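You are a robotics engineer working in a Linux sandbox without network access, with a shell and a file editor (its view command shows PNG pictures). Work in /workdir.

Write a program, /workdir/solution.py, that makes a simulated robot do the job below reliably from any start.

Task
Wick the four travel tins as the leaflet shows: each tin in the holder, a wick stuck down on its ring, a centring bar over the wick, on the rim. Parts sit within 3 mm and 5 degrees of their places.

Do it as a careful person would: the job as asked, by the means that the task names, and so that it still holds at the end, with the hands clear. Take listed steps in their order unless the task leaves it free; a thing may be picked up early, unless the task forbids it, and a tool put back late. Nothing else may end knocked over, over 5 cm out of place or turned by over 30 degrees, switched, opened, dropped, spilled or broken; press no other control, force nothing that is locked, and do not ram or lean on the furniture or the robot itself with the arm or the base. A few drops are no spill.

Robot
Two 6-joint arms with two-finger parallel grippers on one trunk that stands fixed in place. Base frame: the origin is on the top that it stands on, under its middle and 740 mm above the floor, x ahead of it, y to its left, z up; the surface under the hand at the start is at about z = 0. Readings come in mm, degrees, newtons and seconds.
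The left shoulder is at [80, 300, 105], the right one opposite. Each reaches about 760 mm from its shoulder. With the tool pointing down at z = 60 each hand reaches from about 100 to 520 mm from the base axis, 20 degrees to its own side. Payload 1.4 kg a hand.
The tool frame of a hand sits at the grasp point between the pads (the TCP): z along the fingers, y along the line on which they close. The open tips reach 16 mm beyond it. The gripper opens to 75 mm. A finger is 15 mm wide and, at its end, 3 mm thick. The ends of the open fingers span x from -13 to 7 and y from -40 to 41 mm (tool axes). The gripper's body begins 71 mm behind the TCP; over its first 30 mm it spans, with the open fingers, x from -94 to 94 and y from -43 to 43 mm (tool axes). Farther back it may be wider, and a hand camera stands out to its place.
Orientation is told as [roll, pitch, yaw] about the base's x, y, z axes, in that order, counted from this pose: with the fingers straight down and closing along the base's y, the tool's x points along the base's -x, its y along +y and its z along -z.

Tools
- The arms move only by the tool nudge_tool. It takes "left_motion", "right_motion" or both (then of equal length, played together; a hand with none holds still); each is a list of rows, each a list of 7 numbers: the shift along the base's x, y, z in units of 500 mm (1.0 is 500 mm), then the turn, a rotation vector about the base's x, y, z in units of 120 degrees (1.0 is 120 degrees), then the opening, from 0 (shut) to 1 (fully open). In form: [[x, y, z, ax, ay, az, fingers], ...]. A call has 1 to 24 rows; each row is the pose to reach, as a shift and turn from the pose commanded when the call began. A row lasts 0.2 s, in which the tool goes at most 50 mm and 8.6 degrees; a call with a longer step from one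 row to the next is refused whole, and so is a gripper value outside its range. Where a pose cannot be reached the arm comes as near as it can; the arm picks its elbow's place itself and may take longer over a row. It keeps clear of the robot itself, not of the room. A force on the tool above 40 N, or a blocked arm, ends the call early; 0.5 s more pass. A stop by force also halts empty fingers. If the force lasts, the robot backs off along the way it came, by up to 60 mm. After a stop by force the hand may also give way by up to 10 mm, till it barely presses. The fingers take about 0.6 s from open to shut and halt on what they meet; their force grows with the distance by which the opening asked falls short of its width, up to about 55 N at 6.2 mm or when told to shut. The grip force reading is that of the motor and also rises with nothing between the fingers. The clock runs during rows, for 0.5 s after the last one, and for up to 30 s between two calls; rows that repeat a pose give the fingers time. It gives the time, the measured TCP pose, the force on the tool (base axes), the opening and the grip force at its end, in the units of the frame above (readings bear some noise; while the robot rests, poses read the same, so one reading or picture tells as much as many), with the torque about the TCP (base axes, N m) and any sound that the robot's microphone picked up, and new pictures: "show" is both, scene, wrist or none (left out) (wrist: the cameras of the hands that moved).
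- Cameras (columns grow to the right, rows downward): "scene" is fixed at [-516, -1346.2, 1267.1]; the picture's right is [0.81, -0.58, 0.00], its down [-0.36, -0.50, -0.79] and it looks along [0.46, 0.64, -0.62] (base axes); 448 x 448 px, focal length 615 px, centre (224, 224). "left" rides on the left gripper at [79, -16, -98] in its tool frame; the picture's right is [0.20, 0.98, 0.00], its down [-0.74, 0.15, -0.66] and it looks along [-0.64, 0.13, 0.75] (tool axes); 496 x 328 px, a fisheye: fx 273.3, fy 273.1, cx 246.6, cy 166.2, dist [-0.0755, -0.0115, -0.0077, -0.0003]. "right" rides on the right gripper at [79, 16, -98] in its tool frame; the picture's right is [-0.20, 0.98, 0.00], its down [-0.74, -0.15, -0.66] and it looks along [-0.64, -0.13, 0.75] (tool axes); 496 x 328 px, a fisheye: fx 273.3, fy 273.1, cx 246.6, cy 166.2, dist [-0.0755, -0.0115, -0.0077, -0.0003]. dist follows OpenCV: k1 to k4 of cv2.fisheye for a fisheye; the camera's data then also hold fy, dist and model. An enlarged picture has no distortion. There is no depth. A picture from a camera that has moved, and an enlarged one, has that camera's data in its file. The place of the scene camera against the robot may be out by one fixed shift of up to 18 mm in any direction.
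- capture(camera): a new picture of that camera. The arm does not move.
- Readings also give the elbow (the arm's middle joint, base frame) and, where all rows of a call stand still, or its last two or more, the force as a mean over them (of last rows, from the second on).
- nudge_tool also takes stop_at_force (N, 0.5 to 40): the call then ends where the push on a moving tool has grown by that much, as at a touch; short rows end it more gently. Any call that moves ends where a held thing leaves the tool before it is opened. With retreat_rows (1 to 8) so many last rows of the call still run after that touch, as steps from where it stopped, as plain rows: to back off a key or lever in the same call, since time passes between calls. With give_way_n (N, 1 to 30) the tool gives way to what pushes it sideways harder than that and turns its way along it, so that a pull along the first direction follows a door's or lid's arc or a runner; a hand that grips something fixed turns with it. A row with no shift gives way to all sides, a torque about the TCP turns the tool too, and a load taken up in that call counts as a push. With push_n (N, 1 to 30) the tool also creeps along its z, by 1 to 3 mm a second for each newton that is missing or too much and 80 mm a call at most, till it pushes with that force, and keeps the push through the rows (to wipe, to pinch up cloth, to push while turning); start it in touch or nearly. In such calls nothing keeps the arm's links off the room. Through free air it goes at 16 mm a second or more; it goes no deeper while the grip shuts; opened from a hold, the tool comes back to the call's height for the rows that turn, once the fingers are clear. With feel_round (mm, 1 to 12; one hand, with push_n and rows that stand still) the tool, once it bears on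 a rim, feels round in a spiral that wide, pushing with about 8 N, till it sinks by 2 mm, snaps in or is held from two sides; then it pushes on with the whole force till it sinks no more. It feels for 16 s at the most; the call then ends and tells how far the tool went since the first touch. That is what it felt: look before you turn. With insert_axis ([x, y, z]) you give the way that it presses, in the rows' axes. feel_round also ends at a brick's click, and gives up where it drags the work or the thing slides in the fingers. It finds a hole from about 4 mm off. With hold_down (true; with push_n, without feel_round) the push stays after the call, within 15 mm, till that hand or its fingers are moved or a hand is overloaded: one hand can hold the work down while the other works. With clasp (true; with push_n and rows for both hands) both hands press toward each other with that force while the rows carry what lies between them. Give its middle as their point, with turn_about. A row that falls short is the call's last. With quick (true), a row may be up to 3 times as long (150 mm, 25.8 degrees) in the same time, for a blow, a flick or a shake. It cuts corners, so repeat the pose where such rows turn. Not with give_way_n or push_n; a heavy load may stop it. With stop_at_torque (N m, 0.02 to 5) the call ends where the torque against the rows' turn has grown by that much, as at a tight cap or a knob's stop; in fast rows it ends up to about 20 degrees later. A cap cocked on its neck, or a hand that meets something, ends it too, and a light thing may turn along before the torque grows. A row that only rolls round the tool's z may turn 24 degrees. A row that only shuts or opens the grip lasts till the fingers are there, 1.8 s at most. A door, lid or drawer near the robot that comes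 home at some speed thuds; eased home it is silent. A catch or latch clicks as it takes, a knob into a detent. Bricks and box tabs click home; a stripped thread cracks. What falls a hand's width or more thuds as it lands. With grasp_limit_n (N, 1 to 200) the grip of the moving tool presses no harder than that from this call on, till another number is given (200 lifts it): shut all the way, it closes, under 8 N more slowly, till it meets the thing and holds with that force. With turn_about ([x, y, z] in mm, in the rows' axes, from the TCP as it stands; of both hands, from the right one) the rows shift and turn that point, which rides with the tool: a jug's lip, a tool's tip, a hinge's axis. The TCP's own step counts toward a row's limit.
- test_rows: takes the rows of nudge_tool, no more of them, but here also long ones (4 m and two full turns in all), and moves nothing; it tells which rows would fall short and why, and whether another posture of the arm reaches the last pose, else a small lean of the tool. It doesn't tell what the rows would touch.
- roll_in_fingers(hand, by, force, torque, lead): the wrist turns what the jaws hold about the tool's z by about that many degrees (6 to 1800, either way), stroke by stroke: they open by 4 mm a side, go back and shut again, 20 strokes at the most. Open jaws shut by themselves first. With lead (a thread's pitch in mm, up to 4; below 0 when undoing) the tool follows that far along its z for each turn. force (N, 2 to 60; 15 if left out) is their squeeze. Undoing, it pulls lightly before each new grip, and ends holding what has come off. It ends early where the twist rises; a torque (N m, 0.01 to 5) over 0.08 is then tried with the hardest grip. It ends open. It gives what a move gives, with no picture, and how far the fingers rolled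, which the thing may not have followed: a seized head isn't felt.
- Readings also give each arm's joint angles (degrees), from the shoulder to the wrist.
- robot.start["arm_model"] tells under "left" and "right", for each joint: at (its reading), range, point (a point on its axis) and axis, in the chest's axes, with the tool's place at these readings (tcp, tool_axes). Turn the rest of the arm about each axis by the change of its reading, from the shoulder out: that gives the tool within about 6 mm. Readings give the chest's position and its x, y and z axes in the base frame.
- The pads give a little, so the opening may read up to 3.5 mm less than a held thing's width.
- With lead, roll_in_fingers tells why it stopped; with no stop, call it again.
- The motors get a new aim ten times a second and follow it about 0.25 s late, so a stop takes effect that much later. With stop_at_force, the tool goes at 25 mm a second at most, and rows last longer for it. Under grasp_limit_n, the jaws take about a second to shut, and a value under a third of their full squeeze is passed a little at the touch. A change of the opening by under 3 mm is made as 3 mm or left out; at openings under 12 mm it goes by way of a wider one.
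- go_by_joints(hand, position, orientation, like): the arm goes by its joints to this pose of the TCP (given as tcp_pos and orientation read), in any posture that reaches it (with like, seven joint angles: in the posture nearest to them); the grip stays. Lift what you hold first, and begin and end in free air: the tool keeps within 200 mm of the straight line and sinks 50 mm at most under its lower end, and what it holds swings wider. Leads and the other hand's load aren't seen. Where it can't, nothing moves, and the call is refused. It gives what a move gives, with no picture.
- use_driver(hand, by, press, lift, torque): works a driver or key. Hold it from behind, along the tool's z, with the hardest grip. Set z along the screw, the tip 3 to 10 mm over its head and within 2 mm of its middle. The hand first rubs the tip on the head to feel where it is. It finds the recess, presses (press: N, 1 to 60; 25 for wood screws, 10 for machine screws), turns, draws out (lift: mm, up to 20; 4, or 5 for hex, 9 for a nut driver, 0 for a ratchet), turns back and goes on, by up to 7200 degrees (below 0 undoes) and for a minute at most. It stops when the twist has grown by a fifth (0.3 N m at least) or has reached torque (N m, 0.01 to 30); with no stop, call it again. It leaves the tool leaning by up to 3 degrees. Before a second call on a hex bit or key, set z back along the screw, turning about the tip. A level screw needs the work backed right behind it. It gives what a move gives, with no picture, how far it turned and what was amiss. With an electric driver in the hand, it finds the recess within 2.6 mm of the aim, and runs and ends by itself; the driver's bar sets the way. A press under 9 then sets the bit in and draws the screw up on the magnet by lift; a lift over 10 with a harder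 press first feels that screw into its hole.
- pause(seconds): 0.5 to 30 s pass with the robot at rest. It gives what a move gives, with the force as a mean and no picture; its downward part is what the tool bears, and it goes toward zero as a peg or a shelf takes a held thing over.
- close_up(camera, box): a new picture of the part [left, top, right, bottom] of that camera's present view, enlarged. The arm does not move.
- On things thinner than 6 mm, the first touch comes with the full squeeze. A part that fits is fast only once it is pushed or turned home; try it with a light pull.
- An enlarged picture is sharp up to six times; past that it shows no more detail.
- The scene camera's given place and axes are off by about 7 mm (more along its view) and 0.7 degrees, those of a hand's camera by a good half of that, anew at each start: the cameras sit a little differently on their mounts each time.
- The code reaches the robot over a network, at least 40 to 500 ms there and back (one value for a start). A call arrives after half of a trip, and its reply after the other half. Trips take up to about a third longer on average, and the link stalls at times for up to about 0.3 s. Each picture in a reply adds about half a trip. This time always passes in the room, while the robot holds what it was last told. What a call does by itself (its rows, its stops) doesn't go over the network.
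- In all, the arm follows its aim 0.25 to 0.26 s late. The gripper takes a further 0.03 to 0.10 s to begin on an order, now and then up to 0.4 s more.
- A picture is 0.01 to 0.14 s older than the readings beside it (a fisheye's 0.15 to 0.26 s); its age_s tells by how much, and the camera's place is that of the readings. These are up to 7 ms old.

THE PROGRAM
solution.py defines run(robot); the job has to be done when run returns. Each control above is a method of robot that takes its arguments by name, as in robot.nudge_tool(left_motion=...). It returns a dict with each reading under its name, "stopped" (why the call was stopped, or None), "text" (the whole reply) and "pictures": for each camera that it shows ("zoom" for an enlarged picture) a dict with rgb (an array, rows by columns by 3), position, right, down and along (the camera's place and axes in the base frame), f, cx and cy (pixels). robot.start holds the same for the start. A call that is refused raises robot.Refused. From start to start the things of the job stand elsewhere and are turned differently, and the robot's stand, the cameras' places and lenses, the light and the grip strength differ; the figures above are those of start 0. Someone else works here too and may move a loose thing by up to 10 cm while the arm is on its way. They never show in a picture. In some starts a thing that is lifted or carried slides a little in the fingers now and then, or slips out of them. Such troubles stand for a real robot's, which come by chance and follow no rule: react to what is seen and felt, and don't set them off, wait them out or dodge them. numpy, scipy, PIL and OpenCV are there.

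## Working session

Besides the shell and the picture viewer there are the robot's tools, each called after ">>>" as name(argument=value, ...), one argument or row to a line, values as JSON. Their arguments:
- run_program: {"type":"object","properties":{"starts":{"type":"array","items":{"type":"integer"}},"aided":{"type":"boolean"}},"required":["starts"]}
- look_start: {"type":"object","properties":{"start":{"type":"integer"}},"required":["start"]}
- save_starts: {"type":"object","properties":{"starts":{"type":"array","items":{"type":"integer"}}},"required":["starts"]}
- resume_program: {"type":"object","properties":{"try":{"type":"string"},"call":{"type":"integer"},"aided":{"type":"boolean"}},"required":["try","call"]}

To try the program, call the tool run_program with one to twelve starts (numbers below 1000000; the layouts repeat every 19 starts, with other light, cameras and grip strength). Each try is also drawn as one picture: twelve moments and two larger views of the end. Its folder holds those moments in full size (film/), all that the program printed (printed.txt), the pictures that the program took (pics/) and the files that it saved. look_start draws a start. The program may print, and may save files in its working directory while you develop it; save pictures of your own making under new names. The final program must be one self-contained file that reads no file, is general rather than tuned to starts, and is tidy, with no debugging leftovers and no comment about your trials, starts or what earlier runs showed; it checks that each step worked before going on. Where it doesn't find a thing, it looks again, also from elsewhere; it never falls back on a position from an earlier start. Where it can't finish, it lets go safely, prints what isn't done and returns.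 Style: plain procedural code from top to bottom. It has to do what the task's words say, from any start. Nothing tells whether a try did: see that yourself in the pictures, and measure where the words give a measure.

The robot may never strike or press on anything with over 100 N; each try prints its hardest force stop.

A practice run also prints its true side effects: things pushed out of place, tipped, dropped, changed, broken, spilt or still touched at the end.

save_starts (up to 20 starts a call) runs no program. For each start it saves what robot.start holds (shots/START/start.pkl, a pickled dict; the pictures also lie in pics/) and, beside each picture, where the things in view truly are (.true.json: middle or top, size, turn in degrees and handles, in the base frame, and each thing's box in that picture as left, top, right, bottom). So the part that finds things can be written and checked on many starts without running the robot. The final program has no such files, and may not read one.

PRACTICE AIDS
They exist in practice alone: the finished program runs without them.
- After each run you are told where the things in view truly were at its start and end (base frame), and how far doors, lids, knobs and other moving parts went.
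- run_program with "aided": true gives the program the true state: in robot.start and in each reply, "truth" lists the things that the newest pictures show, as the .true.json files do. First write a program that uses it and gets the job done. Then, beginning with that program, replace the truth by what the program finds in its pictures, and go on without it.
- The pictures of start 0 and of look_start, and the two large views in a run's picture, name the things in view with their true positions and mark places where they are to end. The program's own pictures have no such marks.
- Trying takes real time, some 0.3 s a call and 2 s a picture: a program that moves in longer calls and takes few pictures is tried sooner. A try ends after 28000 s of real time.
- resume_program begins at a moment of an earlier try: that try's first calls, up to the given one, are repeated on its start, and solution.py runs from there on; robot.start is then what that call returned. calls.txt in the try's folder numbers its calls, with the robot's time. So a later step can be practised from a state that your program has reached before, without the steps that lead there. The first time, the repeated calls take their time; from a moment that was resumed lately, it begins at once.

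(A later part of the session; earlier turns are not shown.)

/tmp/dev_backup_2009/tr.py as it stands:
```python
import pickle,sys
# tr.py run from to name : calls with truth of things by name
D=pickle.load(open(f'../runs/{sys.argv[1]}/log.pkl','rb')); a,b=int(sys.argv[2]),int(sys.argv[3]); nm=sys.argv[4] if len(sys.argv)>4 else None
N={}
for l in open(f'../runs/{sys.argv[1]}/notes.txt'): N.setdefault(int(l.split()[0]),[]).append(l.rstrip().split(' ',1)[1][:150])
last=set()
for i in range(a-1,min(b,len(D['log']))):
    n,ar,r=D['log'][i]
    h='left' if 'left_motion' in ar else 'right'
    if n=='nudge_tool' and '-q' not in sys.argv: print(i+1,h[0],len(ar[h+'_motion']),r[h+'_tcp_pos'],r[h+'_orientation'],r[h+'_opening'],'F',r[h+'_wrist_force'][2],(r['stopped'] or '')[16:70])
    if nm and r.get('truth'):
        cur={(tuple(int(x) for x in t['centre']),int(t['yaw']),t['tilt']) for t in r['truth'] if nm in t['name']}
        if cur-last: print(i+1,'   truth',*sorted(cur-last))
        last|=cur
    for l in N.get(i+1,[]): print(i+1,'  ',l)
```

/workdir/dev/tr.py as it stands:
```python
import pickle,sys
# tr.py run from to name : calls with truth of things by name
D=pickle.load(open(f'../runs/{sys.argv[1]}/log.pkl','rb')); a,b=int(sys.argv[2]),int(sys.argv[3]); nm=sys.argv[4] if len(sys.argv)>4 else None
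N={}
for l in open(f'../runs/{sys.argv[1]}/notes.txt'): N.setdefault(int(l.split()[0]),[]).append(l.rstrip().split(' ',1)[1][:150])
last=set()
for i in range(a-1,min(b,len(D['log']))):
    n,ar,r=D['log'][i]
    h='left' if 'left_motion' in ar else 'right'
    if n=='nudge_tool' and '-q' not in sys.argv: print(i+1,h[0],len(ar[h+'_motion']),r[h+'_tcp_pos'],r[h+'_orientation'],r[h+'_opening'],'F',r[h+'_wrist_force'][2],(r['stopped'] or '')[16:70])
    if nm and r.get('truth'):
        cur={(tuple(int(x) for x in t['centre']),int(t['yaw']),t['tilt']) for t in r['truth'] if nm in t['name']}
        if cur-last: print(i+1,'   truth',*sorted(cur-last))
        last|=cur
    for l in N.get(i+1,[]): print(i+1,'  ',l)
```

>>> run_program(
  starts=[142,144,145,147,148,149],
  aided=true,
)

```text
start 142: the program ran to its end; ended at 880 s after 602 calls; force stops 0; side effects: none; picture: runs/026_start142/film.png
truly, at the start (base frame, mm): travel tin middle [183.0, -130.0, 19.0], turned 104.0 degrees; tabbed wick middle [434.0, -92.0, 51.0], turned 98.0 degrees; centring bar middle [271.0, -563.0, 11.0], turned 55.0 degrees; travel tin middle [174.0, 213.0, 19.0], turned 7.0 degrees; tabbed wick middle [440.0, -140.0, 51.0], turned 98.0 degrees; centring bar middle [423.0, -490.0, 11.0], turned 58.0 degrees; travel tin middle [204.0, 68.0, 19.0], turned 69.0 degrees; tabbed wick middle [447.0, -188.0, 51.0], turned 98.0 degrees; centring bar middle [437.0, -362.0, 11.0], turned -127.0 degrees; travel tin middle [313.0, 210.0, 19.0], turned 48.0 degrees; tabbed wick middle [454.0, -235.0, 51.0], turned 98.0 degrees; centring bar middle [178.0, -268.0, 11.0], turned 152.0 degrees; wick plate middle [439.0, -164.0, 3.0], turned -82.0 degrees; leaflet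 middle [611.0, -181.0, 133.0], turned -89.0 degrees; wick spool middle [630.0, 325.0, 40.0], turned 90.0 degrees; lid carton middle [630.0, -655.0, 40.0], turned -97.0 degrees
truly, at the end (base frame, mm): travel tin middle [320.0, -220.0, 25.0], turned 60.0 degrees; tabbed wick middle [320.0, -130.0, 55.0], turned 64.0 degrees; centring bar middle [321.0, -129.0, 48.0], turned -179.0 degrees; travel tin middle [320.0, -40.0, 25.0], turned -83.0 degrees; tabbed wick middle [319.0, -220.0, 55.0], turned 50.0 degrees; centring bar middle [320.0, -41.0, 48.0], turned 0.0 degrees; travel tin middle [321.0, -310.0, 25.0], turned -8.0 degrees; tabbed wick middle [320.0, -40.0, 55.0], turned 81.0 degrees; centring bar middle [320.0, -310.0, 48.0], turned -179.0 degrees; travel tin middle [321.0, -129.0, 25.0], turned 22.0 degrees; tabbed wick middle [320.0, -309.0, 55.0], turned 108.0 degrees; centring bar middle [320.0, -219.0, 48.0], turned -180.0 degrees; mould tube middle [340.0, 810.0, 45.0], turned 90.0 degrees; mould tube middle [408.0, 845.0, 45.0], turned 90.0 degrees
602 All four tins are wicked.
clock 880.2 calls 602 views 161 cpu 160

start 144: the program ran to its end; ended at 1735 s after 1020 calls; force stops 0; side effects: none; picture: runs/026_start144/film.png
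truly, at the start (base frame, mm): travel tin middle [136.0, 73.0, 19.0], turned -114.0 degrees; tabbed wick middle [470.0, -57.0, 51.0], turned 79.0 degrees; centring bar middle [339.0, -458.0, 11.0], turned 171.0 degrees; travel tin middle [557.0, 113.0, 19.0], turned -158.0 degrees; tabbed wick middle [461.0, -104.0, 51.0], turned 79.0 degrees; centring bar middle [222.0, -436.0, 11.0], turned -151.0 degrees; travel tin middle [360.0, 175.0, 19.0], turned -170.0 degrees; tabbed wick middle [451.0, -151.0, 51.0], turned 79.0 degrees; centring bar middle [434.0, -312.0, 11.0], turned 33.0 degrees; travel tin middle [240.0, 57.0, 19.0], turned 56.0 degrees; tabbed wick middle [442.0, -198.0, 51.0], turned 79.0 degrees; centring bar middle [364.0, -579.0, 11.0], turned 78.0 degrees; wick plate middle [451.0, -127.0, 3.0], turned -101.0 degrees; leaflet middle [619.0, -175.0, 133.0], turned -90.0 degrees; wick spool middle [630.0, 325.0, 40.0], turned 90.0 degrees; lid carton middle [630.0, -655.0, 40.0], turned -97.0 degrees
truly, at the end (base frame, mm): travel tin middle [321.0, -220.0, 25.0], turned 177.0 degrees; tabbed wick middle [320.0, -39.0, 55.0], turned 68.0 degrees; centring bar middle [319.0, -130.0, 48.0], turned -180.0 degrees; travel tin middle [320.0, -129.0, 25.0], turned -164.0 degrees; tabbed wick middle [338.0, -221.0, 40.0], turned 36.0 degrees; centring bar middle [139.0, -600.0, 11.0], turned -105.0 degrees; travel tin middle [320.0, -39.0, 25.0], turned 162.0 degrees; tabbed wick middle [320.0, -311.0, 55.0], turned -161.0 degrees; centring bar middle [319.0, -39.0, 48.0], turned 0.0 degrees; travel tin middle [319.0, -311.0, 25.0], turned -45.0 degrees; tabbed wick middle [320.0, -129.0, 55.0], turned 63.0 degrees; centring bar middle [320.0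, -310.0, 48.0], turned 180.0 degrees
479 Trying again: the bar is not seen in its place.
759 Trying again: the bar is not seen in its place.
827 Trying again: the bar does not go into its place.
902 Trying again: the bar does not go into its place.
986 Trying again: the bar does not go into its place.
1020 Not done: pocket 2 has no bar.
clock 1734.5 calls 1020 views 255 cpu 295

start 145: the program ran to its end; ended at 1391 s after 795 calls; force stops 0; side effects: none; picture: runs/026_start145/film.png
truly, at the start (base frame, mm): travel tin middle [165.0, -90.0, 19.0], turned 109.0 degrees; tabbed wick middle [447.0, -181.0, 51.0], turned 81.0 degrees; centring bar middle [244.0, -482.0, 11.0], turned -27.0 degrees; travel tin middle [277.0, 123.0, 19.0], turned -67.0 degrees; tabbed wick middle [440.0, -229.0, 51.0], turned 81.0 degrees; centring bar middle [331.0, -552.0, 11.0], turned -102.0 degrees; travel tin middle [427.0, 67.0, 19.0], turned -178.0 degrees; tabbed wick middle [432.0, -276.0, 51.0], turned 81.0 degrees; centring bar middle [213.0, -211.0, 11.0], turned 164.0 degrees; travel tin middle [288.0, 242.0, 19.0], turned 150.0 degrees; tabbed wick middle [425.0, -323.0, 51.0], turned 81.0 degrees; centring bar middle [557.0, -468.0, 11.0], turned 148.0 degrees; wick spool middle [630.0, 325.0, 40.0], turned 90.0 degrees; wick plate middle [431.0, -251.0, 3.0], turned -99.0 degrees; lid carton middle [630.0, -655.0, 40.0], turned -97.0 degrees; leaflet middle [618.0, -194.0, 133.0], turned -90.0 degrees
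truly, at the end (base frame, mm): travel tin middle [319.0, -310.0, 25.0], turned 28.0 degrees; tabbed wick middle [321.0, -128.0, 55.0], turned 105.0 degrees; centring bar middle [320.0, -221.0, 48.0], turned 0.0 degrees; travel tin middle [321.0, -220.0, 25.0], turned -113.0 degrees; tabbed wick middle [321.0, -40.0, 55.0], turned 76.0 degrees; centring bar middle [319.0, -309.0, 48.0], turned -180.0 degrees; travel tin middle [320.0, -130.0, 25.0], turned 167.0 degrees; tabbed wick middle [321.0, -220.0, 55.0], turned 48.0 degrees; centring bar middle [320.0, -129.0, 48.0], turned -180.0 degrees; travel tin middle [320.0, -39.0, 25.0], turned 104.0 degrees; tabbed wick middle [318.0, -309.0, 55.0], turned 113.0 degrees; centring bar middle [320.0, -40.0, 48.0], turned -180.0 degrees; wick plate middle [431.0, -251.0, 3.0], turned -99.0 degrees
65 Trying again: the tin is not where it was.
795 All four tins are wicked.
clock 1390.6 calls 795 views 210 cpu 232

start 147: the program ran to its end; ended at 1516 s after 890 calls; force stops 0; side effects: none; picture: runs/026_start147/film.png
truly, at the start (base frame, mm): travel tin middle [525.0, 177.0, 19.0], turned -66.0 degrees; tabbed wick middle [455.0, -91.0, 51.0], turned 78.0 degrees; centring bar middle [206.0, -150.0, 11.0], turned -14.0 degrees; travel tin middle [347.0, 184.0, 19.0], turned 27.0 degrees; tabbed wick middle [445.0, -138.0, 51.0], turned 78.0 degrees; centring bar middle [493.0, -484.0, 11.0], turned -83.0 degrees; travel tin middle [134.0, -54.0, 19.0], turned -39.0 degrees; tabbed wick middle [434.0, -185.0, 51.0], turned 78.0 degrees; centring bar middle [234.0, -417.0, 11.0], turned 95.0 degrees; travel tin middle [446.0, 17.0, 19.0], turned -1.0 degrees; tabbed wick middle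 [424.0, -231.0, 51.0], turned 78.0 degrees; centring bar middle [300.0, -577.0, 11.0], turned -177.0 degrees; wick plate middle [434.0, -160.0, 3.0], turned -102.0 degrees; leaflet middle [613.0, -192.0, 133.0], turned -90.0 degrees; wick spool middle [630.0, 325.0, 40.0], turned 90.0 degrees; lid carton middle [630.0, -655.0, 40.0], turned -97.0 degrees
truly, at the end (base frame, mm): travel tin middle [320.0, -130.0, 25.0], turned -112.0 degrees; centring bar middle [319.0, -220.0, 48.0], turned 0.0 degrees; travel tin middle [320.0, -39.0, 25.0], turned -3.0 degrees; centring bar middle [320.0, -39.0, 48.0], turned 1.0 degrees; travel tin middle [321.0, -310.0, 25.0], turned -114.0 degrees; centring bar middle [320.0, -131.0, 48.0], turned 180.0 degrees; travel tin middle [319.0, -221.0, 25.0], turned -2.0 degrees; tabbed wick middle [320.0, -310.0, 55.0], turned 54.0 degrees; centring bar middle [321.0, -311.0, 48.0], turned 0.0 degrees; mould tube middle [340.0, 810.0, 45.0], turned 90.0 degrees; mould tube middle [340.0, 880.0, 45.0], turned 90.0 degrees; mould tube middle [408.0, 845.0, 45.0], turned 90.0 degrees
446 Leaving out a view: the right arm was held up on its way.
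447 Leaving out a view: the right arm was held up on its way.
762 Trying again: the bar is not where it was.
890 All four tins are wicked.
clock 1515.4 calls 890 views 237 cpu 260

start 148: the program ran to its end; ended at 2185 s after 1194 calls; force stops 0; side effects: none; picture: runs/026_start148/film.png
truly, at the start (base frame, mm): travel tin middle [179.0, 20.0, 19.0], turned -140.0 degrees; tabbed wick middle [467.0, -52.0, 51.0], turned 91.0 degrees; centring bar middle [404.0, -396.0, 11.0], turned 30.0 degrees; travel tin middle [289.0, 97.0, 19.0], turned -139.0 degrees; tabbed wick middle [468.0, -100.0, 51.0], turned 91.0 degrees; centring bar middle [173.0, -269.0, 11.0], turned -158.0 degrees; travel tin middle [311.0, 247.0, 19.0], turned -83.0 degrees; tabbed wick middle [469.0, -148.0, 51.0], turned 91.0 degrees; centring bar middle [515.0, -536.0, 11.0], turned -87.0 degrees; travel tin middle [450.0, 47.0, 19.0], turned -124.0 degrees; tabbed wick middle [470.0, -196.0, 51.0], turned 91.0 degrees; centring bar middle [361.0, -476.0, 11.0], turned -143.0 degrees; wick plate middle [464.0, -124.0, 3.0], turned -89.0 degrees; leaflet middle [615.0, -183.0, 133.0], turned -91.0 degrees; wick spool middle [630.0, 325.0, 40.0], turned 90.0 degrees; lid carton middle [630.0, -655.0, 40.0], turned -97.0 degrees
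truly, at the end (base frame, mm): travel tin middle [320.0, -309.0, 25.0], turned 143.0 degrees; tabbed wick middle [320.0, -40.0, 55.0], turned 62.0 degrees; centring bar middle [320.0, -130.0, 48.0], turned 0.0 degrees; travel tin middle [320.0, -219.0, 25.0], turned -98.0 degrees; tabbed wick middle [319.0, -130.0, 55.0], turned 57.0 degrees; centring bar middle [320.0, -308.0, 48.0], turned -178.0 degrees; travel tin middle [319.0, -130.0, 25.0], turned 77.0 degrees; tabbed wick middle [320.0, -309.0, 55.0], turned 27.0 degrees; centring bar middle [319.0, -40.0, 48.0], turned 0.0 degrees; travel tin middle [320.0, -40.0, 25.0], turned -99.0 degrees; tabbed wick middle [320.0, -219.0, 55.0], turned 104.0 degrees; centring bar middle [319.0, -219.0, 48.0], turned -180.0 degrees
254 Trying again: the tin is not seen in the fingers as it was taken.
312 Trying again: the tin is not where it was.
541 Trying again: the bar is not seen in its place.
659 Trying again: the bar is not where it was.
739 Trying again: the bar is not seen in its place.
858 Trying again: the bar does not go into its place.
945 Trying again: the bar is not seen in its place.
1194 All four tins are wicked.
clock 2184.8 calls 1194 views 309 cpu 381

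start 149: the program ran to its end; ended at 1138 s after 778 calls; force stops 0; side effects: none; picture: runs/026_start149/film.png
truly, at the start (base frame, mm): travel tin middle [203.0, -185.0, 19.0], turned -21.0 degrees; tabbed wick middle [423.0, -24.0, 51.0], turned 90.0 degrees; centring bar middle [431.0, -298.0, 11.0], turned -98.0 degrees; travel tin middle [349.0, 119.0, 19.0], turned 144.0 degrees; tabbed wick middle [423.0, -72.0, 51.0], turned 90.0 degrees; centring bar middle [377.0, -505.0, 11.0], turned -102.0 degrees; travel tin middle [240.0, 214.0, 19.0], turned -101.0 degrees; tabbed wick middle [424.0, -120.0, 51.0], turned 90.0 degrees; centring bar middle [277.0, -669.0, 11.0], turned 87.0 degrees; travel tin middle [326.0, 264.0, 19.0], turned 83.0 degrees; tabbed wick middle [424.0, -168.0, 51.0], turned 90.0 degrees; centring bar middle [500.0, -537.0, 11.0], turned 91.0 degrees; wick plate middle [419.0, -96.0, 3.0], turned -90.0 degrees; wick spool middle [630.0, 325.0, 40.0], turned 90.0 degrees; leaflet middle [601.0, -60.0, 133.0], turned -90.0 degrees; lid carton middle [630.0, -655.0, 40.0], turned -97.0 degrees
truly, at the end (base frame, mm): travel tin middle [319.0, -310.0, 25.0], turned -31.0 degrees; tabbed wick middle [321.0, -41.0, 55.0], turned 105.0 degrees; centring bar middle [320.0, -220.0, 48.0], turned -180.0 degrees; travel tin middle [320.0, -221.0, 25.0], turned 133.0 degrees; tabbed wick middle [318.0, -130.0, 55.0], turned 95.0 degrees; centring bar middle [319.0, -40.0, 48.0], turned 0.0 degrees; travel tin middle [319.0, -40.0, 25.0], turned -138.0 degrees; tabbed wick middle [320.0, -220.0, 55.0], turned 106.0 degrees; centring bar middle [318.0, -130.0, 48.0], turned 0.0 degrees; travel tin middle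 [319.0, -130.0, 25.0], turned 28.0 degrees; tabbed wick middle [319.0, -310.0, 55.0], turned 125.0 degrees; centring bar middle [320.0, -310.0, 48.0], turned 180.0 degrees
379 Trying again: the bar is not seen in its place.
554 Trying again: the bar is not seen in its place.
778 All four tins are wicked.
clock 1138.0 calls 778 views 204 cpu 221
```

```bash
cd /workdir/dev; python3 tr.py 026_start147 440 450 | cut -c1-220; python3 tr.py 026_start144 738 762 'tabbed wick' | cut -c1-170 | grep -vE "sits 0 |held|tin 0|travel"; cat ../runs/026*/notes.txt | grep travel | awk '{print $NF}' | sort -n | tail -5
```

```text
440    v121 t709 travel 0.21
441 r 5 [243.8, -261.5, 156.5] [-4.2, -12.6, -59.7] 75.0 F -0.6 
442    v122 t712 sighted bar 169.98 [ 215.9 -319.7   10.8]
442    v122 t712 travel 0.19
443 r 10 [143.1, -328.3, 138.3] [3.3, -22.1, -2.6] 75.0 F 1.2 
444    v123 t721 travel 0.19
445    v124 t721 travel 0.18
446 r 3 [137.7, -319.7, 137.2] [2.7, -19.8, -5.6] 75.0 F 0.8 
446    v124 t724 TEXT ["right hand out of reach, approached as far as the arm can: row 2 (row 2: the arm would meet the robot's body; short by 8.0 mm and 5.0
446    v124 t724 PRINT Leaving out a view: the right arm was held up on its way.
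446    v124 t724 travel 0.20
447 r 5 [138.5, -319.2, 137.4] [2.9, -19.8, -6.4] 75.0 F -0.5 
447    v124 t726 TEXT ["right hand out of reach, approached as far as the arm can: row 1 (row 1: the arm would meet the robot's body; short by 7.0 mm and 6.0
447    v124 t726 PRINT Leaving out a view: the right arm was held up on its way.
447    v124 t726 examined bar 133.10 [ 223.8 -317.5    3.4] 86.23 1.31
447    v124 t726 RIGHT bar ('right', 36, array([ 202.5, -334.7,   17.9]), [-0.15, -0.07, -0.99], array([-25.1,   3.6,   7.7]))
448 r 2 [138.6, -319.6, 137.3] [3.0, -19.7, -6.5] 36.3 F -0.5 
448    v124 t731 travel 0.22
449 r 5 [279.4, -364.5, 136.8] [2.8, -19.7, -6.3] 36.3 F -0.5 
450 r 5 [264.9, -350.6, 102.0] [-0.8, -6.1, 23.6] 36.3 F 0.0 
738 r 1 [316.5, -219.4, 61.1] [1.2, -4.5, 11.6] 16.8 F 7.0  (right hand): the force on the tool changed by as muc
738    truth ((320, -311, 55), -161, 0) ((320, -129, 55), 63, 0) ((320, -39, 55), 68, 0) ((338, -220, 42), 50, 67)
738    v196 t1276 lower True [-6.6 -0.6  6.1 -0.2  1.2  0.1] [0.2, 0.7, 7.0]
739 r 1 [315.6, -219.6, 60.9] [1.1, -4.6, 11.7] 16.8 F 4.1  (right hand): the force on the tool changed by as muc
739    truth ((338, -220, 42), 50, 68)
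739    v196 t1277 lower True [-7.5 -0.8  5.9 -0.2  1.   0.2] [-0.1, -0.3, 4.1]
740 r 1 [321.6, -218.9, 66.5] [1.2, -5.1, 11.4] 16.8 F -0.1 
740    truth ((339, -220, 41), 40, 57)
741    v197 t1278 aim 13 [-1.  -2.1  5.   0.  -0.3  0.3]
742 r 1 [320.6, -221.0, 71.2] [1.5, -5.4, 11.3] 16.8 F -1.1 
743 r 1 [320.4, -220.9, 70.4] [1.2, -5.7, 11.6] 16.8 F 0.5 
744 r 1 [320.1, -220.9, 68.0] [1.1, -5.3, 11.6] 16.8 F 0.6 
745 r 1 [320.6, -221.2, 65.6] [1.0, -5.3, 11.7] 16.8 F 0.5 
746 r 1 [321.0, -220.4, 63.4] [1.0, -5.5, 11.8] 16.8 F 3.5 
746    truth ((338, -220, 40), 43, 61)
746    v197 t1284 crept [ 0.6  0.5  5.  -0.1 -0.2  0.1]
747 r 1 [319.6, -221.3, 63.1] [1.2, -5.2, 11.7] 16.8 F 1.2  (right hand): the force on the tool changed by as muc
747    truth ((338, -220, 40), 42, 59)
747    v197 t1285 lower True [-0.8 -0.4  4.6 -0.   0.2  0. ] [-1.5, -0.1, 1.2]
748 r 1 [319.7, -221.5, 62.6] [1.2, -5.0, 11.7] 16.8 F 3.3  (right hand): the force on the tool changed by as muc
748    truth ((338, -220, 40), 42, 60)
748    v197 t1286 lower True [-0.8 -0.6  4.1 -0.1  0.4  0. ] [-2.3, -1.0, 3.3]
749 r 1 [320.9, -220.8, 70.6] [1.3, -5.7, 11.7] 16.8 F -1.0 
749    truth ((338, -220, 40), 41, 58)
750    v198 t1287 aim 13 [-1.4  1.   1.3 -0.3  0.5  0. ]
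751 r 1 [320.3, -219.8, 70.6] [1.1, -5.1, 11.9] 16.8 F -0.9 
752 r 1 [319.5, -219.8, 67.8] [1.1, -4.9, 11.9] 16.8 F 1.1 
753 r 1 [319.7, -219.1, 66.4] [1.1, -4.9, 11.9] 16.8 F -0.7 
754 r 1 [319.5, -220.1, 63.4] [1.3, -5.2, 11.5] 16.8 F 0.9 
754    truth ((338, -220, 40), 41, 59)
754    v198 t1292 crept [-0.1 -0.4  4.5  0.2 -0.1 -0.2]
755 r 1 [319.3, -219.7, 62.7] [1.2, -5.3, 11.6] 16.8 F 1.1  (right hand): the force on the tool changed by as muc
755    v198 t1293 lower True [-0.3 -0.   3.8  0.1 -0.2 -0.2] [-1.4, -0.4, 1.1]
756 r 1 [318.5, -219.3, 62.4] [1.2, -5.3, 11.7] 16.8 F 1.9  (right hand): the force on the tool changed by as muc
756    v198 t1294 lower True [-1.1  0.3  3.5  0.1 -0.2 -0. ] [-1.0, -0.2, 1.9]
757 r 2 [318.8, -220.0, 62.0] [1.2, -5.2, 11.6] 35.8 F -0.5 
758 r 2 [315.4, -219.8, 113.8] [1.2, -5.2, 11.7] 35.8 F -0.3 
759    v199 t1297 sits 0.29 [-5.9 -0.1 -0. ] 0.98 -0.78
759    v199 t1297 PRINT Trying again: the bar is not seen in its place.
760 r 2 [312.5, -220.0, 109.2] [1.1, -5.3, 3.2] 35.8 F 1.0 
761    v200 t1300 sits 0.39 [-8.5  0.1 -0.1] 2.68 -1.22
762 r 2 [313.1, -220.3, 109.8] [1.1, -5.3, 3.0] 74.8 F -0.9 
12.96
12.98
13.04
19.54
19.55
```

```bash
cd /workdir/dev; ls; cat build.sh build_final.sh build_hook.sh; wc -l p*.py
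```

```text
Tscene4.npy
build.sh
build_final.sh
build_hook.sh
c1.py
c10.py
c11.py
c12.py
c13.py
c14.py
c15.py
c16.py
c17.py
c18.py
c19.py
c2.py
c20.py
c21.py
c22.py
c23.py
c24.py
c25.py
c3.py
c4.py
c5.py
c6.py
c7.py
c8.py
c9.py
cal.pkl
comp_10_left.npy
comp_10_right.npy
comp_1_left.npy
comp_1_right.npy
comp_4_left.npy
comp_4_right.npy
dbg.py
e1.py
e2.py
e3.py
ed.py
explib.py
f1.py
f10.py
f11.py
f12.py
f13.py
f2.py
f3.py
f4.py
f5.py
f6.py
f7.py
f8.py
f9.py
geo.py
hook.py
hook_data.py
hook_knock.py
kin.py
kinpart.py
m1.py
m2.py
m3.py
m4.py
m5.py
m6.py
m7.py
m8.py
m9.py
mont.py
off.py
old
p1_base.py
p2_edges.py
p3_find.py
p4_measure.py
p4_tumbled.py
p5_plan.py
p6_steps.py
r1.py
r2.py
rec.sh
show.py
su.py
sub.py
tr.py
truth.py
v1
v2
v3
v4
v5
x0.py
x1.py
x2.py
cd /workdir/dev; cat p[0-9]_*.py dbg.py > ../solution.py; python3 -c "import ast;ast.parse(open('../solution.py').read())"; python3 -m pyflakes ../solution.py 2>/dev/null | grep -v redefinition
cd /workdir/dev; cat p[0-9]_*.py | grep -v '^ *note(' > ../solution.py; python3 -c "import ast;ast.parse(open('../solution.py').read())"; python3 -m pyflakes ../solution.py
cd /workdir/dev; (cat p[0-9]_*.py dbg.py; sed "s/CH_TIN/$1/;s/CH_WICK/$2/;s/CH_BAR/$3/;s/MAXDROPS/$4/" hook.py; [ -n "$5" ] && cat $5) > ../solution.py; python3 -c "import ast;ast.parse(open('../solution.py').read())"
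  417 p1_base.py
  219 p2_edges.py
  116 p3_find.py
  115 p4_measure.py
  214 p4_tumbled.py
  319 p5_plan.py
  549 p6_steps.py
 1949 total
```

```bash
cd /workdir/dev; cat p6_steps.py
```

```text
# ---------------------------------------------------------------- looking over the table

# Poses about an arm's base: distance, angle towards the other arm, height, turn of the tool and its tilt.
OUTLOOKS = [(230, -45, 170, 85, 0), (200, -70, 170, 0, 2), (200, -35, 170, 0, 2), (200, 0, 170, 0, 2), (200, 30, 170, 0, 2),
            (210, 55, 170, 15, 2), (230, 45, 170, -85, 0), *((330, angle, 210, 0, 18) for angle in (60, 35, 10, -15, -40, -65))]
DRAWN_BACK, PARKED = (240, -20, 180, 0, 5), (240, -60, 180, 0, 5)
MOST_FAILURES = 10


def around(hand, distance, angle, height, turned, tilt):
    side = 1 if hand == "right" else -1
    return tool_pose(base_of(hand) + turn([0, 0, side * angle]) @ [distance, 0, height], side * (angle + turned), tilt)


def park(hand):
    if not ARMS[hand]["parked"]:
        travel(hand, around(hand, *PARKED))
        ARMS[hand]["parked"] = True


def survey():
    """Look over the whole table with both hands, learn the arms' errors from the holder, and find the parts."""
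    views = {hand: [] for hand in HANDS}
    for hand in HANDS:
        move(hand, around(hand, *DRAWN_BACK))
    for hand in HANDS:
        set_fingers(hand, 75)
        for outlook in [*OUTLOOKS, PARKED]:
            swing(hand, posture(hand, around(hand, *outlook))[0][0])
            if outlook != PARKED:
                views[hand].append(look(hand))
        ARMS[hand]["parked"] = True
        find_fingertips(hand, views[hand])
        calibrate(hand)
        learn_table_colour(hand, views[hand])
    every = views["left"] + views["right"]
    for view in every:
        update_camera(view)
    holders = spot_holder(every)
    if not holders:
        raise Setback("the holder was not found")
    WORLD["holder"] = holders[0][1] @ frame(rotation=turn([0, 0, -90]))
    points = apply(WORLD["holder"], np.vstack([edge[0] for edge in holder_edges()]))

    def shown(view):
        places = project(view, points)
        visible = in_picture(view, places) & (sample(colour_classes(view)[..., SEEN], places) > 0)
        return (visible * 300 / np.linalg.norm(points - view["camera"][:3, 3], axis=1)).sum()

    for view in sorted(every, key=shown, reverse=True):
        if shown(view) > 30:
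            sight_holder(view)
    if not all(ARMS[hand]["views"] for hand in HANDS):
        raise Setback("the holder's edges were not made out")
    for view in every:
        update_camera(view)
    plates = spot_plate(every)
    if not plates:
        raise Setback("the wicks' plate was not found")
    WORLD["plate"] = plates[0][1]
    for kind in KINDS:
        take_stock(kind, every)
    map_clutter(every)


def ground(places):
    """The height of what a loose thing stands on at each place."""
    blocks = np.array(blocks_of([]))
    return np.maximum(0, np.where(distances(places * [1, 1, 0], blocks) <= 0, blocks[:, -1], 0).max(-1))


def loose(kind):
    return [thing for thing in WORLD["things"] if thing["kind"] == kind and thing["pocket"] is None]


def new_thing(kind, pose):
    level = ground(pose[:3, 3])
    return {"kind": kind, "pose": upright(pose, level), "level": level, "pocket": None,
            "astray": False, "fallen": False, "failures": 0, "mendings": 0}


def count(kind):
    return sum(thing["kind"] == kind for thing in WORLD["things"])


def take_stock(kind, views):
    """Note the upright things of a kind that the views show and that are not yet known."""
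    for _, pose in KINDS[kind]["spot"](views):
        if count(kind) < 4 and all(np.linalg.norm((thing["pose"] - pose)[:2, 3]) > 30 for thing in others() if thing["kind"] == kind):
            WORLD["things"].append(new_thing(kind, pose))


def look_from(hand, outlooks, body=None):
    """Pictures from these poses, enlarged ones if a body of points is given."""
    park(HANDS[hand == "left"])
    set_fingers(hand, 75)
    views = []
    for outlook in outlooks:
        try:
            travel(hand, outlook)
        except Setback as setback:
            print(f"Leaving out a view: {setback}.")
            continue
        views.append(look(hand) if body is None else look_closer(hand, body))
    if len(views) < 2:
        raise Setback("a place cannot be seen from enough sides")
    return views


def examine(thing, guess):
    """Look closely from all sides for a thing that seems to lie so. Notes it and tells so, if it is there."""
    kind = thing["kind"]
    middle = apply(guess, middle_of(kind))
    views = look_from(*outlooks_round(middle), middle + cylinder(50, -20, 20))
    pose, score = find_lying(views, kind, middle, 30)
    if kind == "tin":
        pose = max(pose, pose @ frame([0, 0, TIN_HEIGHT], turn([180, 0, 0])), key=lambda pose: openness(views, pose))
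    lean, pitch = np.degrees([np.arccos(min(pose[2, 2], 1)), np.arcsin(abs(pose[2, 0]))])
    note("examined", kind, score, pose[:3, 3], lean, pitch, dict(kind=kind, pose=pose, count=len(views)))
    if score < 50:
        return False
    thing.update(pose=pose, fallen=lean > 18 or (pitch if kind == "bar" else lean) > 6)
    if not thing["fallen"]:
        floor = ground(pose[:3, 3])
        thing["level"] = floor if abs(pose[2, 3] - floor) < 5 else pose[2, 3]
        for index in waiting(kind):
            miss = apply(inverse(seat(kind, index)), pose[:3, 3])
            if np.hypot(*miss[:2]) < (23 if kind == "wick" else 5) and abs(miss[2]) < 5:
                thing.update(pocket=index, level=KINDS[kind]["seat"], off=np.inf, stuck=False)
        thing["pose"] = upright(pose, thing["level"])
    WORLD["things"].append(thing)
    return True


def search_table(kind):
    """Look all over the table for the missing things of a kind."""
    views = [view for hand in HANDS for view in look_from(hand, [around(hand, *outlook) for outlook in OUTLOOKS])]
    take_stock(kind, views)
    if count(kind) < 4:
        sightings = []
        for place in np.array(list(product((130, 390), range(-650, 651, 260), [0]))):
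            nearest = sorted(views, key=lambda view: np.linalg.norm(on_level(view, [view["cx"], 0.6 * view["cy"]], 0) - place))
            sightings.append(find_lying(nearest[:4], kind, place, 150))
        for pose, score in sorted(sightings, key=lambda sighting: -sighting[1])[:3]:
            if count(kind) < 4 and score > 20:
                examine(new_thing(kind, pose), pose)


# ---------------------------------------------------------------- taking and putting down

def size_up(hand, thing):
    """Measure a thing that stands in front of the hand, and learn from its height. Tells whether it is there."""
    guess = upright(thing["pose"], thing["level"])
    for _ in range(2):
        view = look_closer(hand, np.vstack(bodies_of(dict(thing, pose=guess))), 16)
        pose, share = measure(view, thing["kind"], guess, (5, 5, 3.5, 0.6, 0.6, 6))
        note("size_up", share, difference(pose, guess))
        if share < 0.55:
            return False
        if np.linalg.norm(pose[:3, 3] - guess[:3, 3]) < 7:
            break
        middle = np.vstack(bodies_of(dict(thing, pose=pose))).mean(0)
        levelled = seen_at(view["camera"][:3, 3], middle[None], middle[2] - pose[2, 3] + thing["level"])[0]
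        guess = upright(shifted(pose, levelled - middle), thing["level"])
    seen = inverse(view["camera"]) @ pose
    learn_from(view, np.array([0, 0, guess[2, 3] - pose[2, 3], 0, 0, 0]), np.diag([1e5, 1e5, 3, 1e5, 1e5, 1e5]))
    thing["pose"] = view["camera"] @ seen
    return True


def close_on(hand, thing):
    """Shut the fingers on a thing, which they draw to their middle."""
    set_fingers(hand, 0, grasp_limit_n=30)
    if not grips(hand, thing):
        raise Setback(f"the fingers missed the {thing['kind']}")
    thing["grip"] = inverse(true_pose(hand)) @ thing["pose"]
    if not thing["fallen"]:
        thing["grip"][1, 3] = 0
    thing["pocket"] = None
    ARMS[hand]["held"] = thing


def approach(hand, opening, tool):
    """Bring the open hand near to a pose for taking a thing, with the other hand out of the way."""
    park(HANDS[hand == "left"])
    set_fingers(hand, opening)
    travel(hand, backed_off(tool))


def take(hand, thing, turned, tilt):
    """Bring the fingers round a thing, measuring it on the way, and shut them."""
    kind = thing["kind"]
    ARMS[hand]["tried"][kind].append(grip_pose(kind, thing["pose"], turned, tilt))
    approach(hand, KINDS[kind]["opening"], ARMS[hand]["tried"][kind][-1])
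    there = size_up(hand, thing)
    for _ in range(2):
        goal = grip_pose(kind, thing["pose"], turned, tilt)
        if not there or posture(hand, np.array([goal, backed_off(goal, 40)]))[1].min() < 0:
            break
        settle(hand, backed_off(goal, 40), 3)
        move(hand, goal, stop_at_force=14)
        there = size_up(hand, thing)
        goal = grip_pose(kind, thing["pose"], turned, tilt)
        if there and np.linalg.norm(goal[:3, 3] - true_pose(hand)[:3, 3]) < 9:
            settle(hand, goal, 1.5)
            close_on(hand, thing)
            return
        move(hand, backed_off(true_pose(hand), 45))
    raise Setback(f"the {kind} is not where it was")


def lift(hand):
    tool = true_pose(hand)
    follow(hand, [reading_for(hand, pose) for pose in (shifted(tool, [0, 0, 10]), backed_off(tool, 30), backed_off(tool))])


def measure_held(view, thing):
    """Find how the thing sits in the fingers by now."""
    tool = view["camera"] @ inverse(ARMS[view["hand"]]["mount"])
    for sizes in ((1.5, 0.7, 2, 0.8, 1, 6), (5, 1, 6, 2, 10, 14)):
        pose, share = measure(view, thing["kind"], tool @ thing["grip"], sizes, pivot=tool)
        note("held", share, difference(inverse(tool) @ pose, thing["grip"]))
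        if share > 0.55:
            thing["pose"], thing["grip"] = pose, inverse(tool) @ pose
            return
    raise Setback(f"the {thing['kind']} is not seen in the fingers as it was taken")


def measure_tin(view, index, bodies):
    """The pose of the tin in a pocket, lined up with the holder, or None if it is not there."""
    guess = seat("tin", index)
    pose, share = measure(view, "tin", guess, (2.5, 2.5, 1.5, 0.5, 0.5, 0.1), bodies)
    note("tin", share, difference(pose, guess))
    return frame(pose[:3, 3], guess[:3, :3]) if share > 0.45 else None


def aim(hand, place, index, gap):
    """Bring the held thing to a gap above its place, as the hand's camera shows both. Gives the place as seen."""
    thing = ARMS[hand]["held"]
    kind = thing["kind"]
    for _ in range(3):
        points = np.vstack(bodies_of(thing))
        if index is not None and kind == "tin":
            holder = sight_holder(look(hand))
            note("holder", None if holder is None else difference(holder, WORLD["holder"]))
            place = place if holder is None else frame(seat(kind, index, holder)[:3, 3], place[:3, :3])
        elif index is not None:
            points = np.vstack([points, *bodies_of(in_pocket(index)["tin"])])
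        view = look_closer(hand, points)
        measure_held(view, thing)
        if index is not None and kind != "tin":
            tin = measure_tin(view, index, bodies_of(thing))
            if tin is not None:
                place = frame(apply(tin, [0, 0, KINDS[kind]["seat"] - POCKET_FLOOR]), place[:3, :3])
            elif gap == KINDS[kind]["gaps"][0]:
                in_pocket(index)["tin"].update(pocket=None, astray=True)
                raise Setback(f"no tin is seen under the {kind}")
        if KINDS[kind]["period"] < 180:
            place = upright(frame(place[:3, 3], thing["pose"][:3, :3]), place[2, 3])
        goal = shifted(place, [0, 0, gap]) @ inverse(thing["grip"])
        miss = difference(shifted(place, [0, 0, gap]), thing["pose"])
        note("aim", gap, miss, dict(kind=kind, pose=thing["pose"], place=place, camera=view["camera"]))
        settle(hand, goal, 2)
        if np.linalg.norm(miss) < 6:
            break
    return place


def lower(hand, place, gaps, force):
    """Ease the held thing down through these gaps, then on till it bears. Gives how far above the place it ends."""
    thing = ARMS[hand]["held"]
    for gap in gaps:
        move(hand, shifted(place, [0, 0, gap]) @ inverse(thing["grip"]))
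    note("crept", difference(thing["pose"], place))
    for beyond in (4, 6, 8):
        reply = move(hand, shifted(place, [0, 0, -beyond]) @ inverse(thing["grip"]), stop_at_force=force)
        height = thing["pose"][2, 3] - place[2, 3]
        note("lower", bool(reply["stopped"]), difference(thing["pose"], place), reply[hand + "_wrist_force"])
        if reply["stopped"] and (height < 3.5 or beyond > 4):
            break
    return height


def let_go(hand):
    thing, ARMS[hand]["held"] = ARMS[hand]["held"], None
    set_fingers(hand, KINDS[thing["kind"]]["opening"])
    move(hand, backed_off(true_pose(hand)))


def stick_down(hand):
    """Press the held wick's tab on. Tells whether the force showed that it bears."""
    for _ in range(4):
        force = play(hand, [shifted(read_pose(hand), [0, 0, -2])] * 3)[hand + "_wrist_force"]
        note("stick", force)
        if force[2] > 7:
            return True
    return False


def inspect(hand, thing, index):
    """Look whether a thing is in a pocket in front of the hand. If so, note it there, and what share of the tolerance it is off."""
    kind = thing["kind"]
    place = seat(kind, index)
    if kind == "tin":
        holder = sight_holder(look(hand))
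        place = place if holder is None else seat(kind, index, holder)
    near = np.linalg.norm(thing["pose"][:3, 3] - place[:3, 3]) < 8
    thing["pose"] = upright(thing["pose"] if near else place, place[2, 3])
    view = look_closer(hand, np.vstack([*bodies_of(thing), apply(seat("tin", index), KINDS["tin"]["bodies"][0])]))
    if kind != "tin":
        tin = measure_tin(view, index, bodies_of(thing))
        place = place if tin is None else shifted(tin, [0, 0, KINDS[kind]["seat"] - POCKET_FLOOR])
    for angle in range(0, KINDS[kind]["period"], 20):
        guess = upright(thing["pose"], place[2, 3]) @ frame(rotation=turn([0, 0, angle]))
        pose, share = measure(view, kind, guess, (2, 2, 1.5 if kind == "tin" else 0.3, 2, 2, 6))
        miss = apply(inverse(place), pose[:3, 3])
        lean = np.degrees(np.arccos(min(1, pose[:3, 2] @ place[:3, 2])))
        twist = wrap(bearing(pose[:, 0]) - bearing(place[:, 0]), 180) if kind == "bar" else 0
        note("sits", share, miss, lean, twist, dict(kind=kind, pose=pose, place=place, camera=view["camera"]))
        if share > 0.55:
            off = max(np.hypot(*miss[:2]) / 3, abs(miss[2]) / 5, lean / 5, abs(twist) / 5)
            thing.update(pose=pose, pocket=index, level=KINDS[kind]["seat"], off=off, stuck=False)
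            if kind == "bar" and not is_threaded(view, pose):
                in_pocket(index)["wick"].update(pocket=None, astray=True)
            return True
    thing["pocket"] = None
    return False


def bring_over(hand, index):
    """Carry the held thing to its pocket, and line it up high above its place."""
    thing = ARMS[hand]["held"]
    high = KINDS[thing["kind"]]["gaps"][0]
    place = best_putting(hand, seat(thing["kind"], index), index, high)
    travel(hand, shifted(place, [0, 0, high]) @ inverse(thing["grip"]))
    return aim(hand, place, index, high)


def put_in(hand, place, index):
    """Put the held thing in its place in a pocket, from above it."""
    thing = ARMS[hand]["held"]
    kind = thing["kind"]
    _, low, entry = KINDS[kind]["gaps"]
    for _ in range(4):
        move(hand, shifted(place, [0, 0, low]) @ inverse(thing["grip"]), stop_at_force=8)
        place = aim(hand, place, index, low)
        if lower(hand, place, range(low - 2, entry - 1, -2), 8) < 4 or kind == "wick":
            stuck = kind == "wick" and stick_down(hand)
            let_go(hand)
            if not inspect(hand, thing, index):
                raise Setback(f"the {kind} is not seen in its place")
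            thing["stuck"] = stuck
            return
    raise Setback(f"the {kind} does not go into its place")


def put_down(hand, pose):
    """Set the held thing down at a pose outside the pockets."""
    thing = ARMS[hand]["held"]
    place = best_putting(hand, pose, None, 50)
    travel(hand, shifted(place, [0, 0, 50]) @ inverse(thing["grip"]))
    lower(hand, aim(hand, place, None, 12), [], 5)
    thing["level"] = pose[2, 3]
    let_go(hand)


def transfer(hand, thing, turned, tilt, pose, index):
    """Take a thing and put it in a pocket, or without one at a pose on the table."""
    inside = thing["pocket"] is not None
    thing["astray"] = True
    take(hand, thing, turned, tilt)
    if not inside:
        lift(hand)
    if index is None:
        put_down(hand, pose)
    else:
        put_in(hand, best_putting(hand, pose, index, 0) if inside else bring_over(hand, index), index)
    thing["astray"] = False


def set_down(hand):
    """Let the held thing go on bare table, a wick from just above it so that it does not stick."""
    tool = best_release(hand)
    note("release", tool[:3, 3], (tool @ ARMS[hand]["held"]["grip"])[:3, 2].round(2).tolist(), tool[2, :3].round(2).tolist())
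    travel(hand, shifted(tool, [0, 0, 50]))
    settle(hand, shifted(tool, [0, 0, 14]), 2)
    move(hand, shifted(tool, [0, 0, 7 if ARMS[hand]["held"]["kind"] == "wick" else 1]), stop_at_force=6)
    let_go(hand)


def right(thing, hand, opening, tool):
    """Take a fallen thing and set it down nearer to upright."""
    kind = thing["kind"]
    thing["astray"] = True
    ARMS[hand]["tried"][kind].append(tool)
    approach(hand, opening, tool)
    settle(hand, backed_off(tool, 40), 3)
    shift = level_shift(look_closer(hand, np.vstack(bodies_of(thing)), 16), thing)
    thing["pose"], tool = shifted(thing["pose"], shift), shifted(tool, shift)
    settle(hand, backed_off(tool, 25), 1.5)
    if not move(hand, shifted(tool, [0, 0, -1]), stop_at_force=10)["stopped"]:
        settle(hand, shifted(tool, [0, 0, -1]), 2)
    note("reached", difference(true_pose(hand), tool))
    if np.linalg.norm((true_pose(hand) - tool)[:3, 3]) > 8:
        move(hand, backed_off(true_pose(hand), 40))
        raise Setback(f"the fingers do not get round the {kind}")
    close_on(hand, thing)
    outward = unit(apply(tool, [0, 0, 10]) - apply(thing["pose"], middle_of(kind))) * (thing["pose"][2, 2] > 0.3)
    for step in (15 * unit(outward + [0, 0, 1.5]), [0, 0, 45]):
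        move(hand, shifted(true_pose(hand), step), 15)
    set_down(hand)


# ---------------------------------------------------------------- the job

def free_hands():
    """Set down what is held, and draw the fingers back from the work."""
    for hand in HANDS:
        thing = ARMS[hand]["held"]
        if thing:
            kind = thing["kind"]
            rise = KINDS[kind]["seat"] + KINDS[kind]["gaps"][0] - thing["pose"][2, 3]
            move(hand, shifted(true_pose(hand), [0, 0, max(rise, 0)]))
            set_down(hand)
        elif ARMS[hand]["opening"] == 0:
            set_fingers(hand, min(75, WORLD["now"][hand + "_opening"] + 30))
            move(hand, backed_off(true_pose(hand), 30))


def waiting(kind):
    """The pockets whose turn it is for this kind of thing."""
    before = list(KINDS)[:list(KINDS).index(kind)]
    return [index for index in range(4) if kind not in in_pocket(index) and all(each in in_pocket(index) for each in before)]


def find_again(thing):
    """Look for a thing that went astray or may have been hit, first in a pocket that it was over, then round about."""
    kind, place = thing["kind"], thing["pose"][:3, 3]
    thing.update(pocket=None, astray=False, fallen=False, failures=thing["failures"] + 1)
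    WORLD["things"] = others(thing)
    for index in (index for index in waiting(kind) if np.linalg.norm((pocket(index) - place)[:2]) < 45):
        if plan := plan_mending(dict(thing, pose=seat(kind, index), pocket=index)):
            hand, _, turned, tilt, pose, _ = plan
            approach(hand, KINDS[kind]["opening"], grip_pose(kind, pose, turned, tilt))
            if inspect(hand, thing, index) and thing["off"] < 2:
                WORLD["things"].append(thing)
                return
    thing["pocket"] = None
    pose, score = find_lying(look_from(*outlooks_round(place)), kind, place, 150)
    note("sighted", kind, score, pose[:3, 3])
    examine(thing, pose)


def needs_mending(thing):
    if thing["pocket"] is None or thing["mendings"] > 3:
        return False
    if thing["kind"] == "wick":
        return not thing["stuck"]
    return thing["off"] > (0.57 if thing["kind"] == "bar" and thing["mendings"] < 3 else 0.8)


def next_plan(kind):
    for thing in WORLD["things"]:
        if thing["kind"] == kind and needs_mending(thing):
            thing["mendings"] += 1
            if plan := plan_mending(thing):
                return plan
    things = [thing for thing in loose(kind) if not thing["fallen"] and thing["failures"] < MOST_FAILURES]
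    return plan_transfer(kind, things, waiting(kind)) if waiting(kind) and things else None


def next_step(searches):
    """Do what comes next in the leaflet's order, or look for its parts. Tells whether there was anything to do."""
    free_hands()
    for things in map(in_pocket, range(4)):
        if "bar" in things and "wick" not in things and (plan := plan_mending(things["bar"])):
            things["bar"]["astray"] = True
            take(*plan[:4])
            return True
    for thing in sorted(WORLD["things"], key=lambda thing: thing["pocket"] is None):
        if thing["astray"]:
            find_again(thing)
    for kind in KINDS:
        for thing in (thing for thing in loose(kind) if thing["fallen"] and thing["failures"] < MOST_FAILURES):
            plan = plan_righting(thing)
            note("RIGHT", kind, plan and (*plan[:2], plan[2][:3, 3], plan[2][2, :3].round(2).tolist(), apply(inverse(thing["pose"]) @ plan[2], [0, 0, 10])))
            if plan:
                right(thing, *plan)
                return True
        plan = next_plan(kind)
        if plan:
            note("PLAN", kind, plan[0], plan[1]["pose"][:2, 3], *plan[2:4], plan[4][:2, 3], plan[5])
            transfer(*plan)
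            return True
        if waiting(kind) and count(kind) < 4 and searches[kind] < 2:
            searches[kind] += 1
            search_table(kind)
            return True
    return False


def withdraw():
    """Let go of whatever is held, and take the hands away."""
    for _ in range(3):
        try:
            free_hands()
            for hand in HANDS:
                park(hand)
            return
        except Setback as setback:
            print(f"Trying again: {setback}.")


def report():
    faults = []
    for index in range(4):
        things = in_pocket(index)
        faults += [f"pocket {index + 1} has no {kind}" for kind in KINDS if kind not in things]
        faults += [f"the {kind} in pocket {index + 1} may be off its place" for kind in things if things[kind]["off"] > 1]
        if "wick" in things and not things["wick"]["stuck"]:
            faults.append(f"the wick in pocket {index + 1} may not be stuck down")
    print("Not done: " + "; ".join(faults) + "." if faults else "All four tins are wicked.")


def run(robot):
    WORLD.update(robot=robot, now=robot.start, things=[], plate=frame([0, 0, -1000]))
    for hand in HANDS:
        set_up_arm(hand)
    for _ in range(3):
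        try:
            survey()
            break
        except Setback as setback:
            print(f"Trying again: {setback}.")
    else:
        print("Not done: the work place was not made out, and nothing was moved.")
        return
    note("STOCK", [len(loose(kind)) for kind in KINDS])
    searches = dict.fromkeys(KINDS, 0)
    for _ in range(70):
        try:
            if not next_step(searches):
                break
        except Setback as setback:
            print(f"Trying again: {setback}.")
    withdraw()
    report()
```

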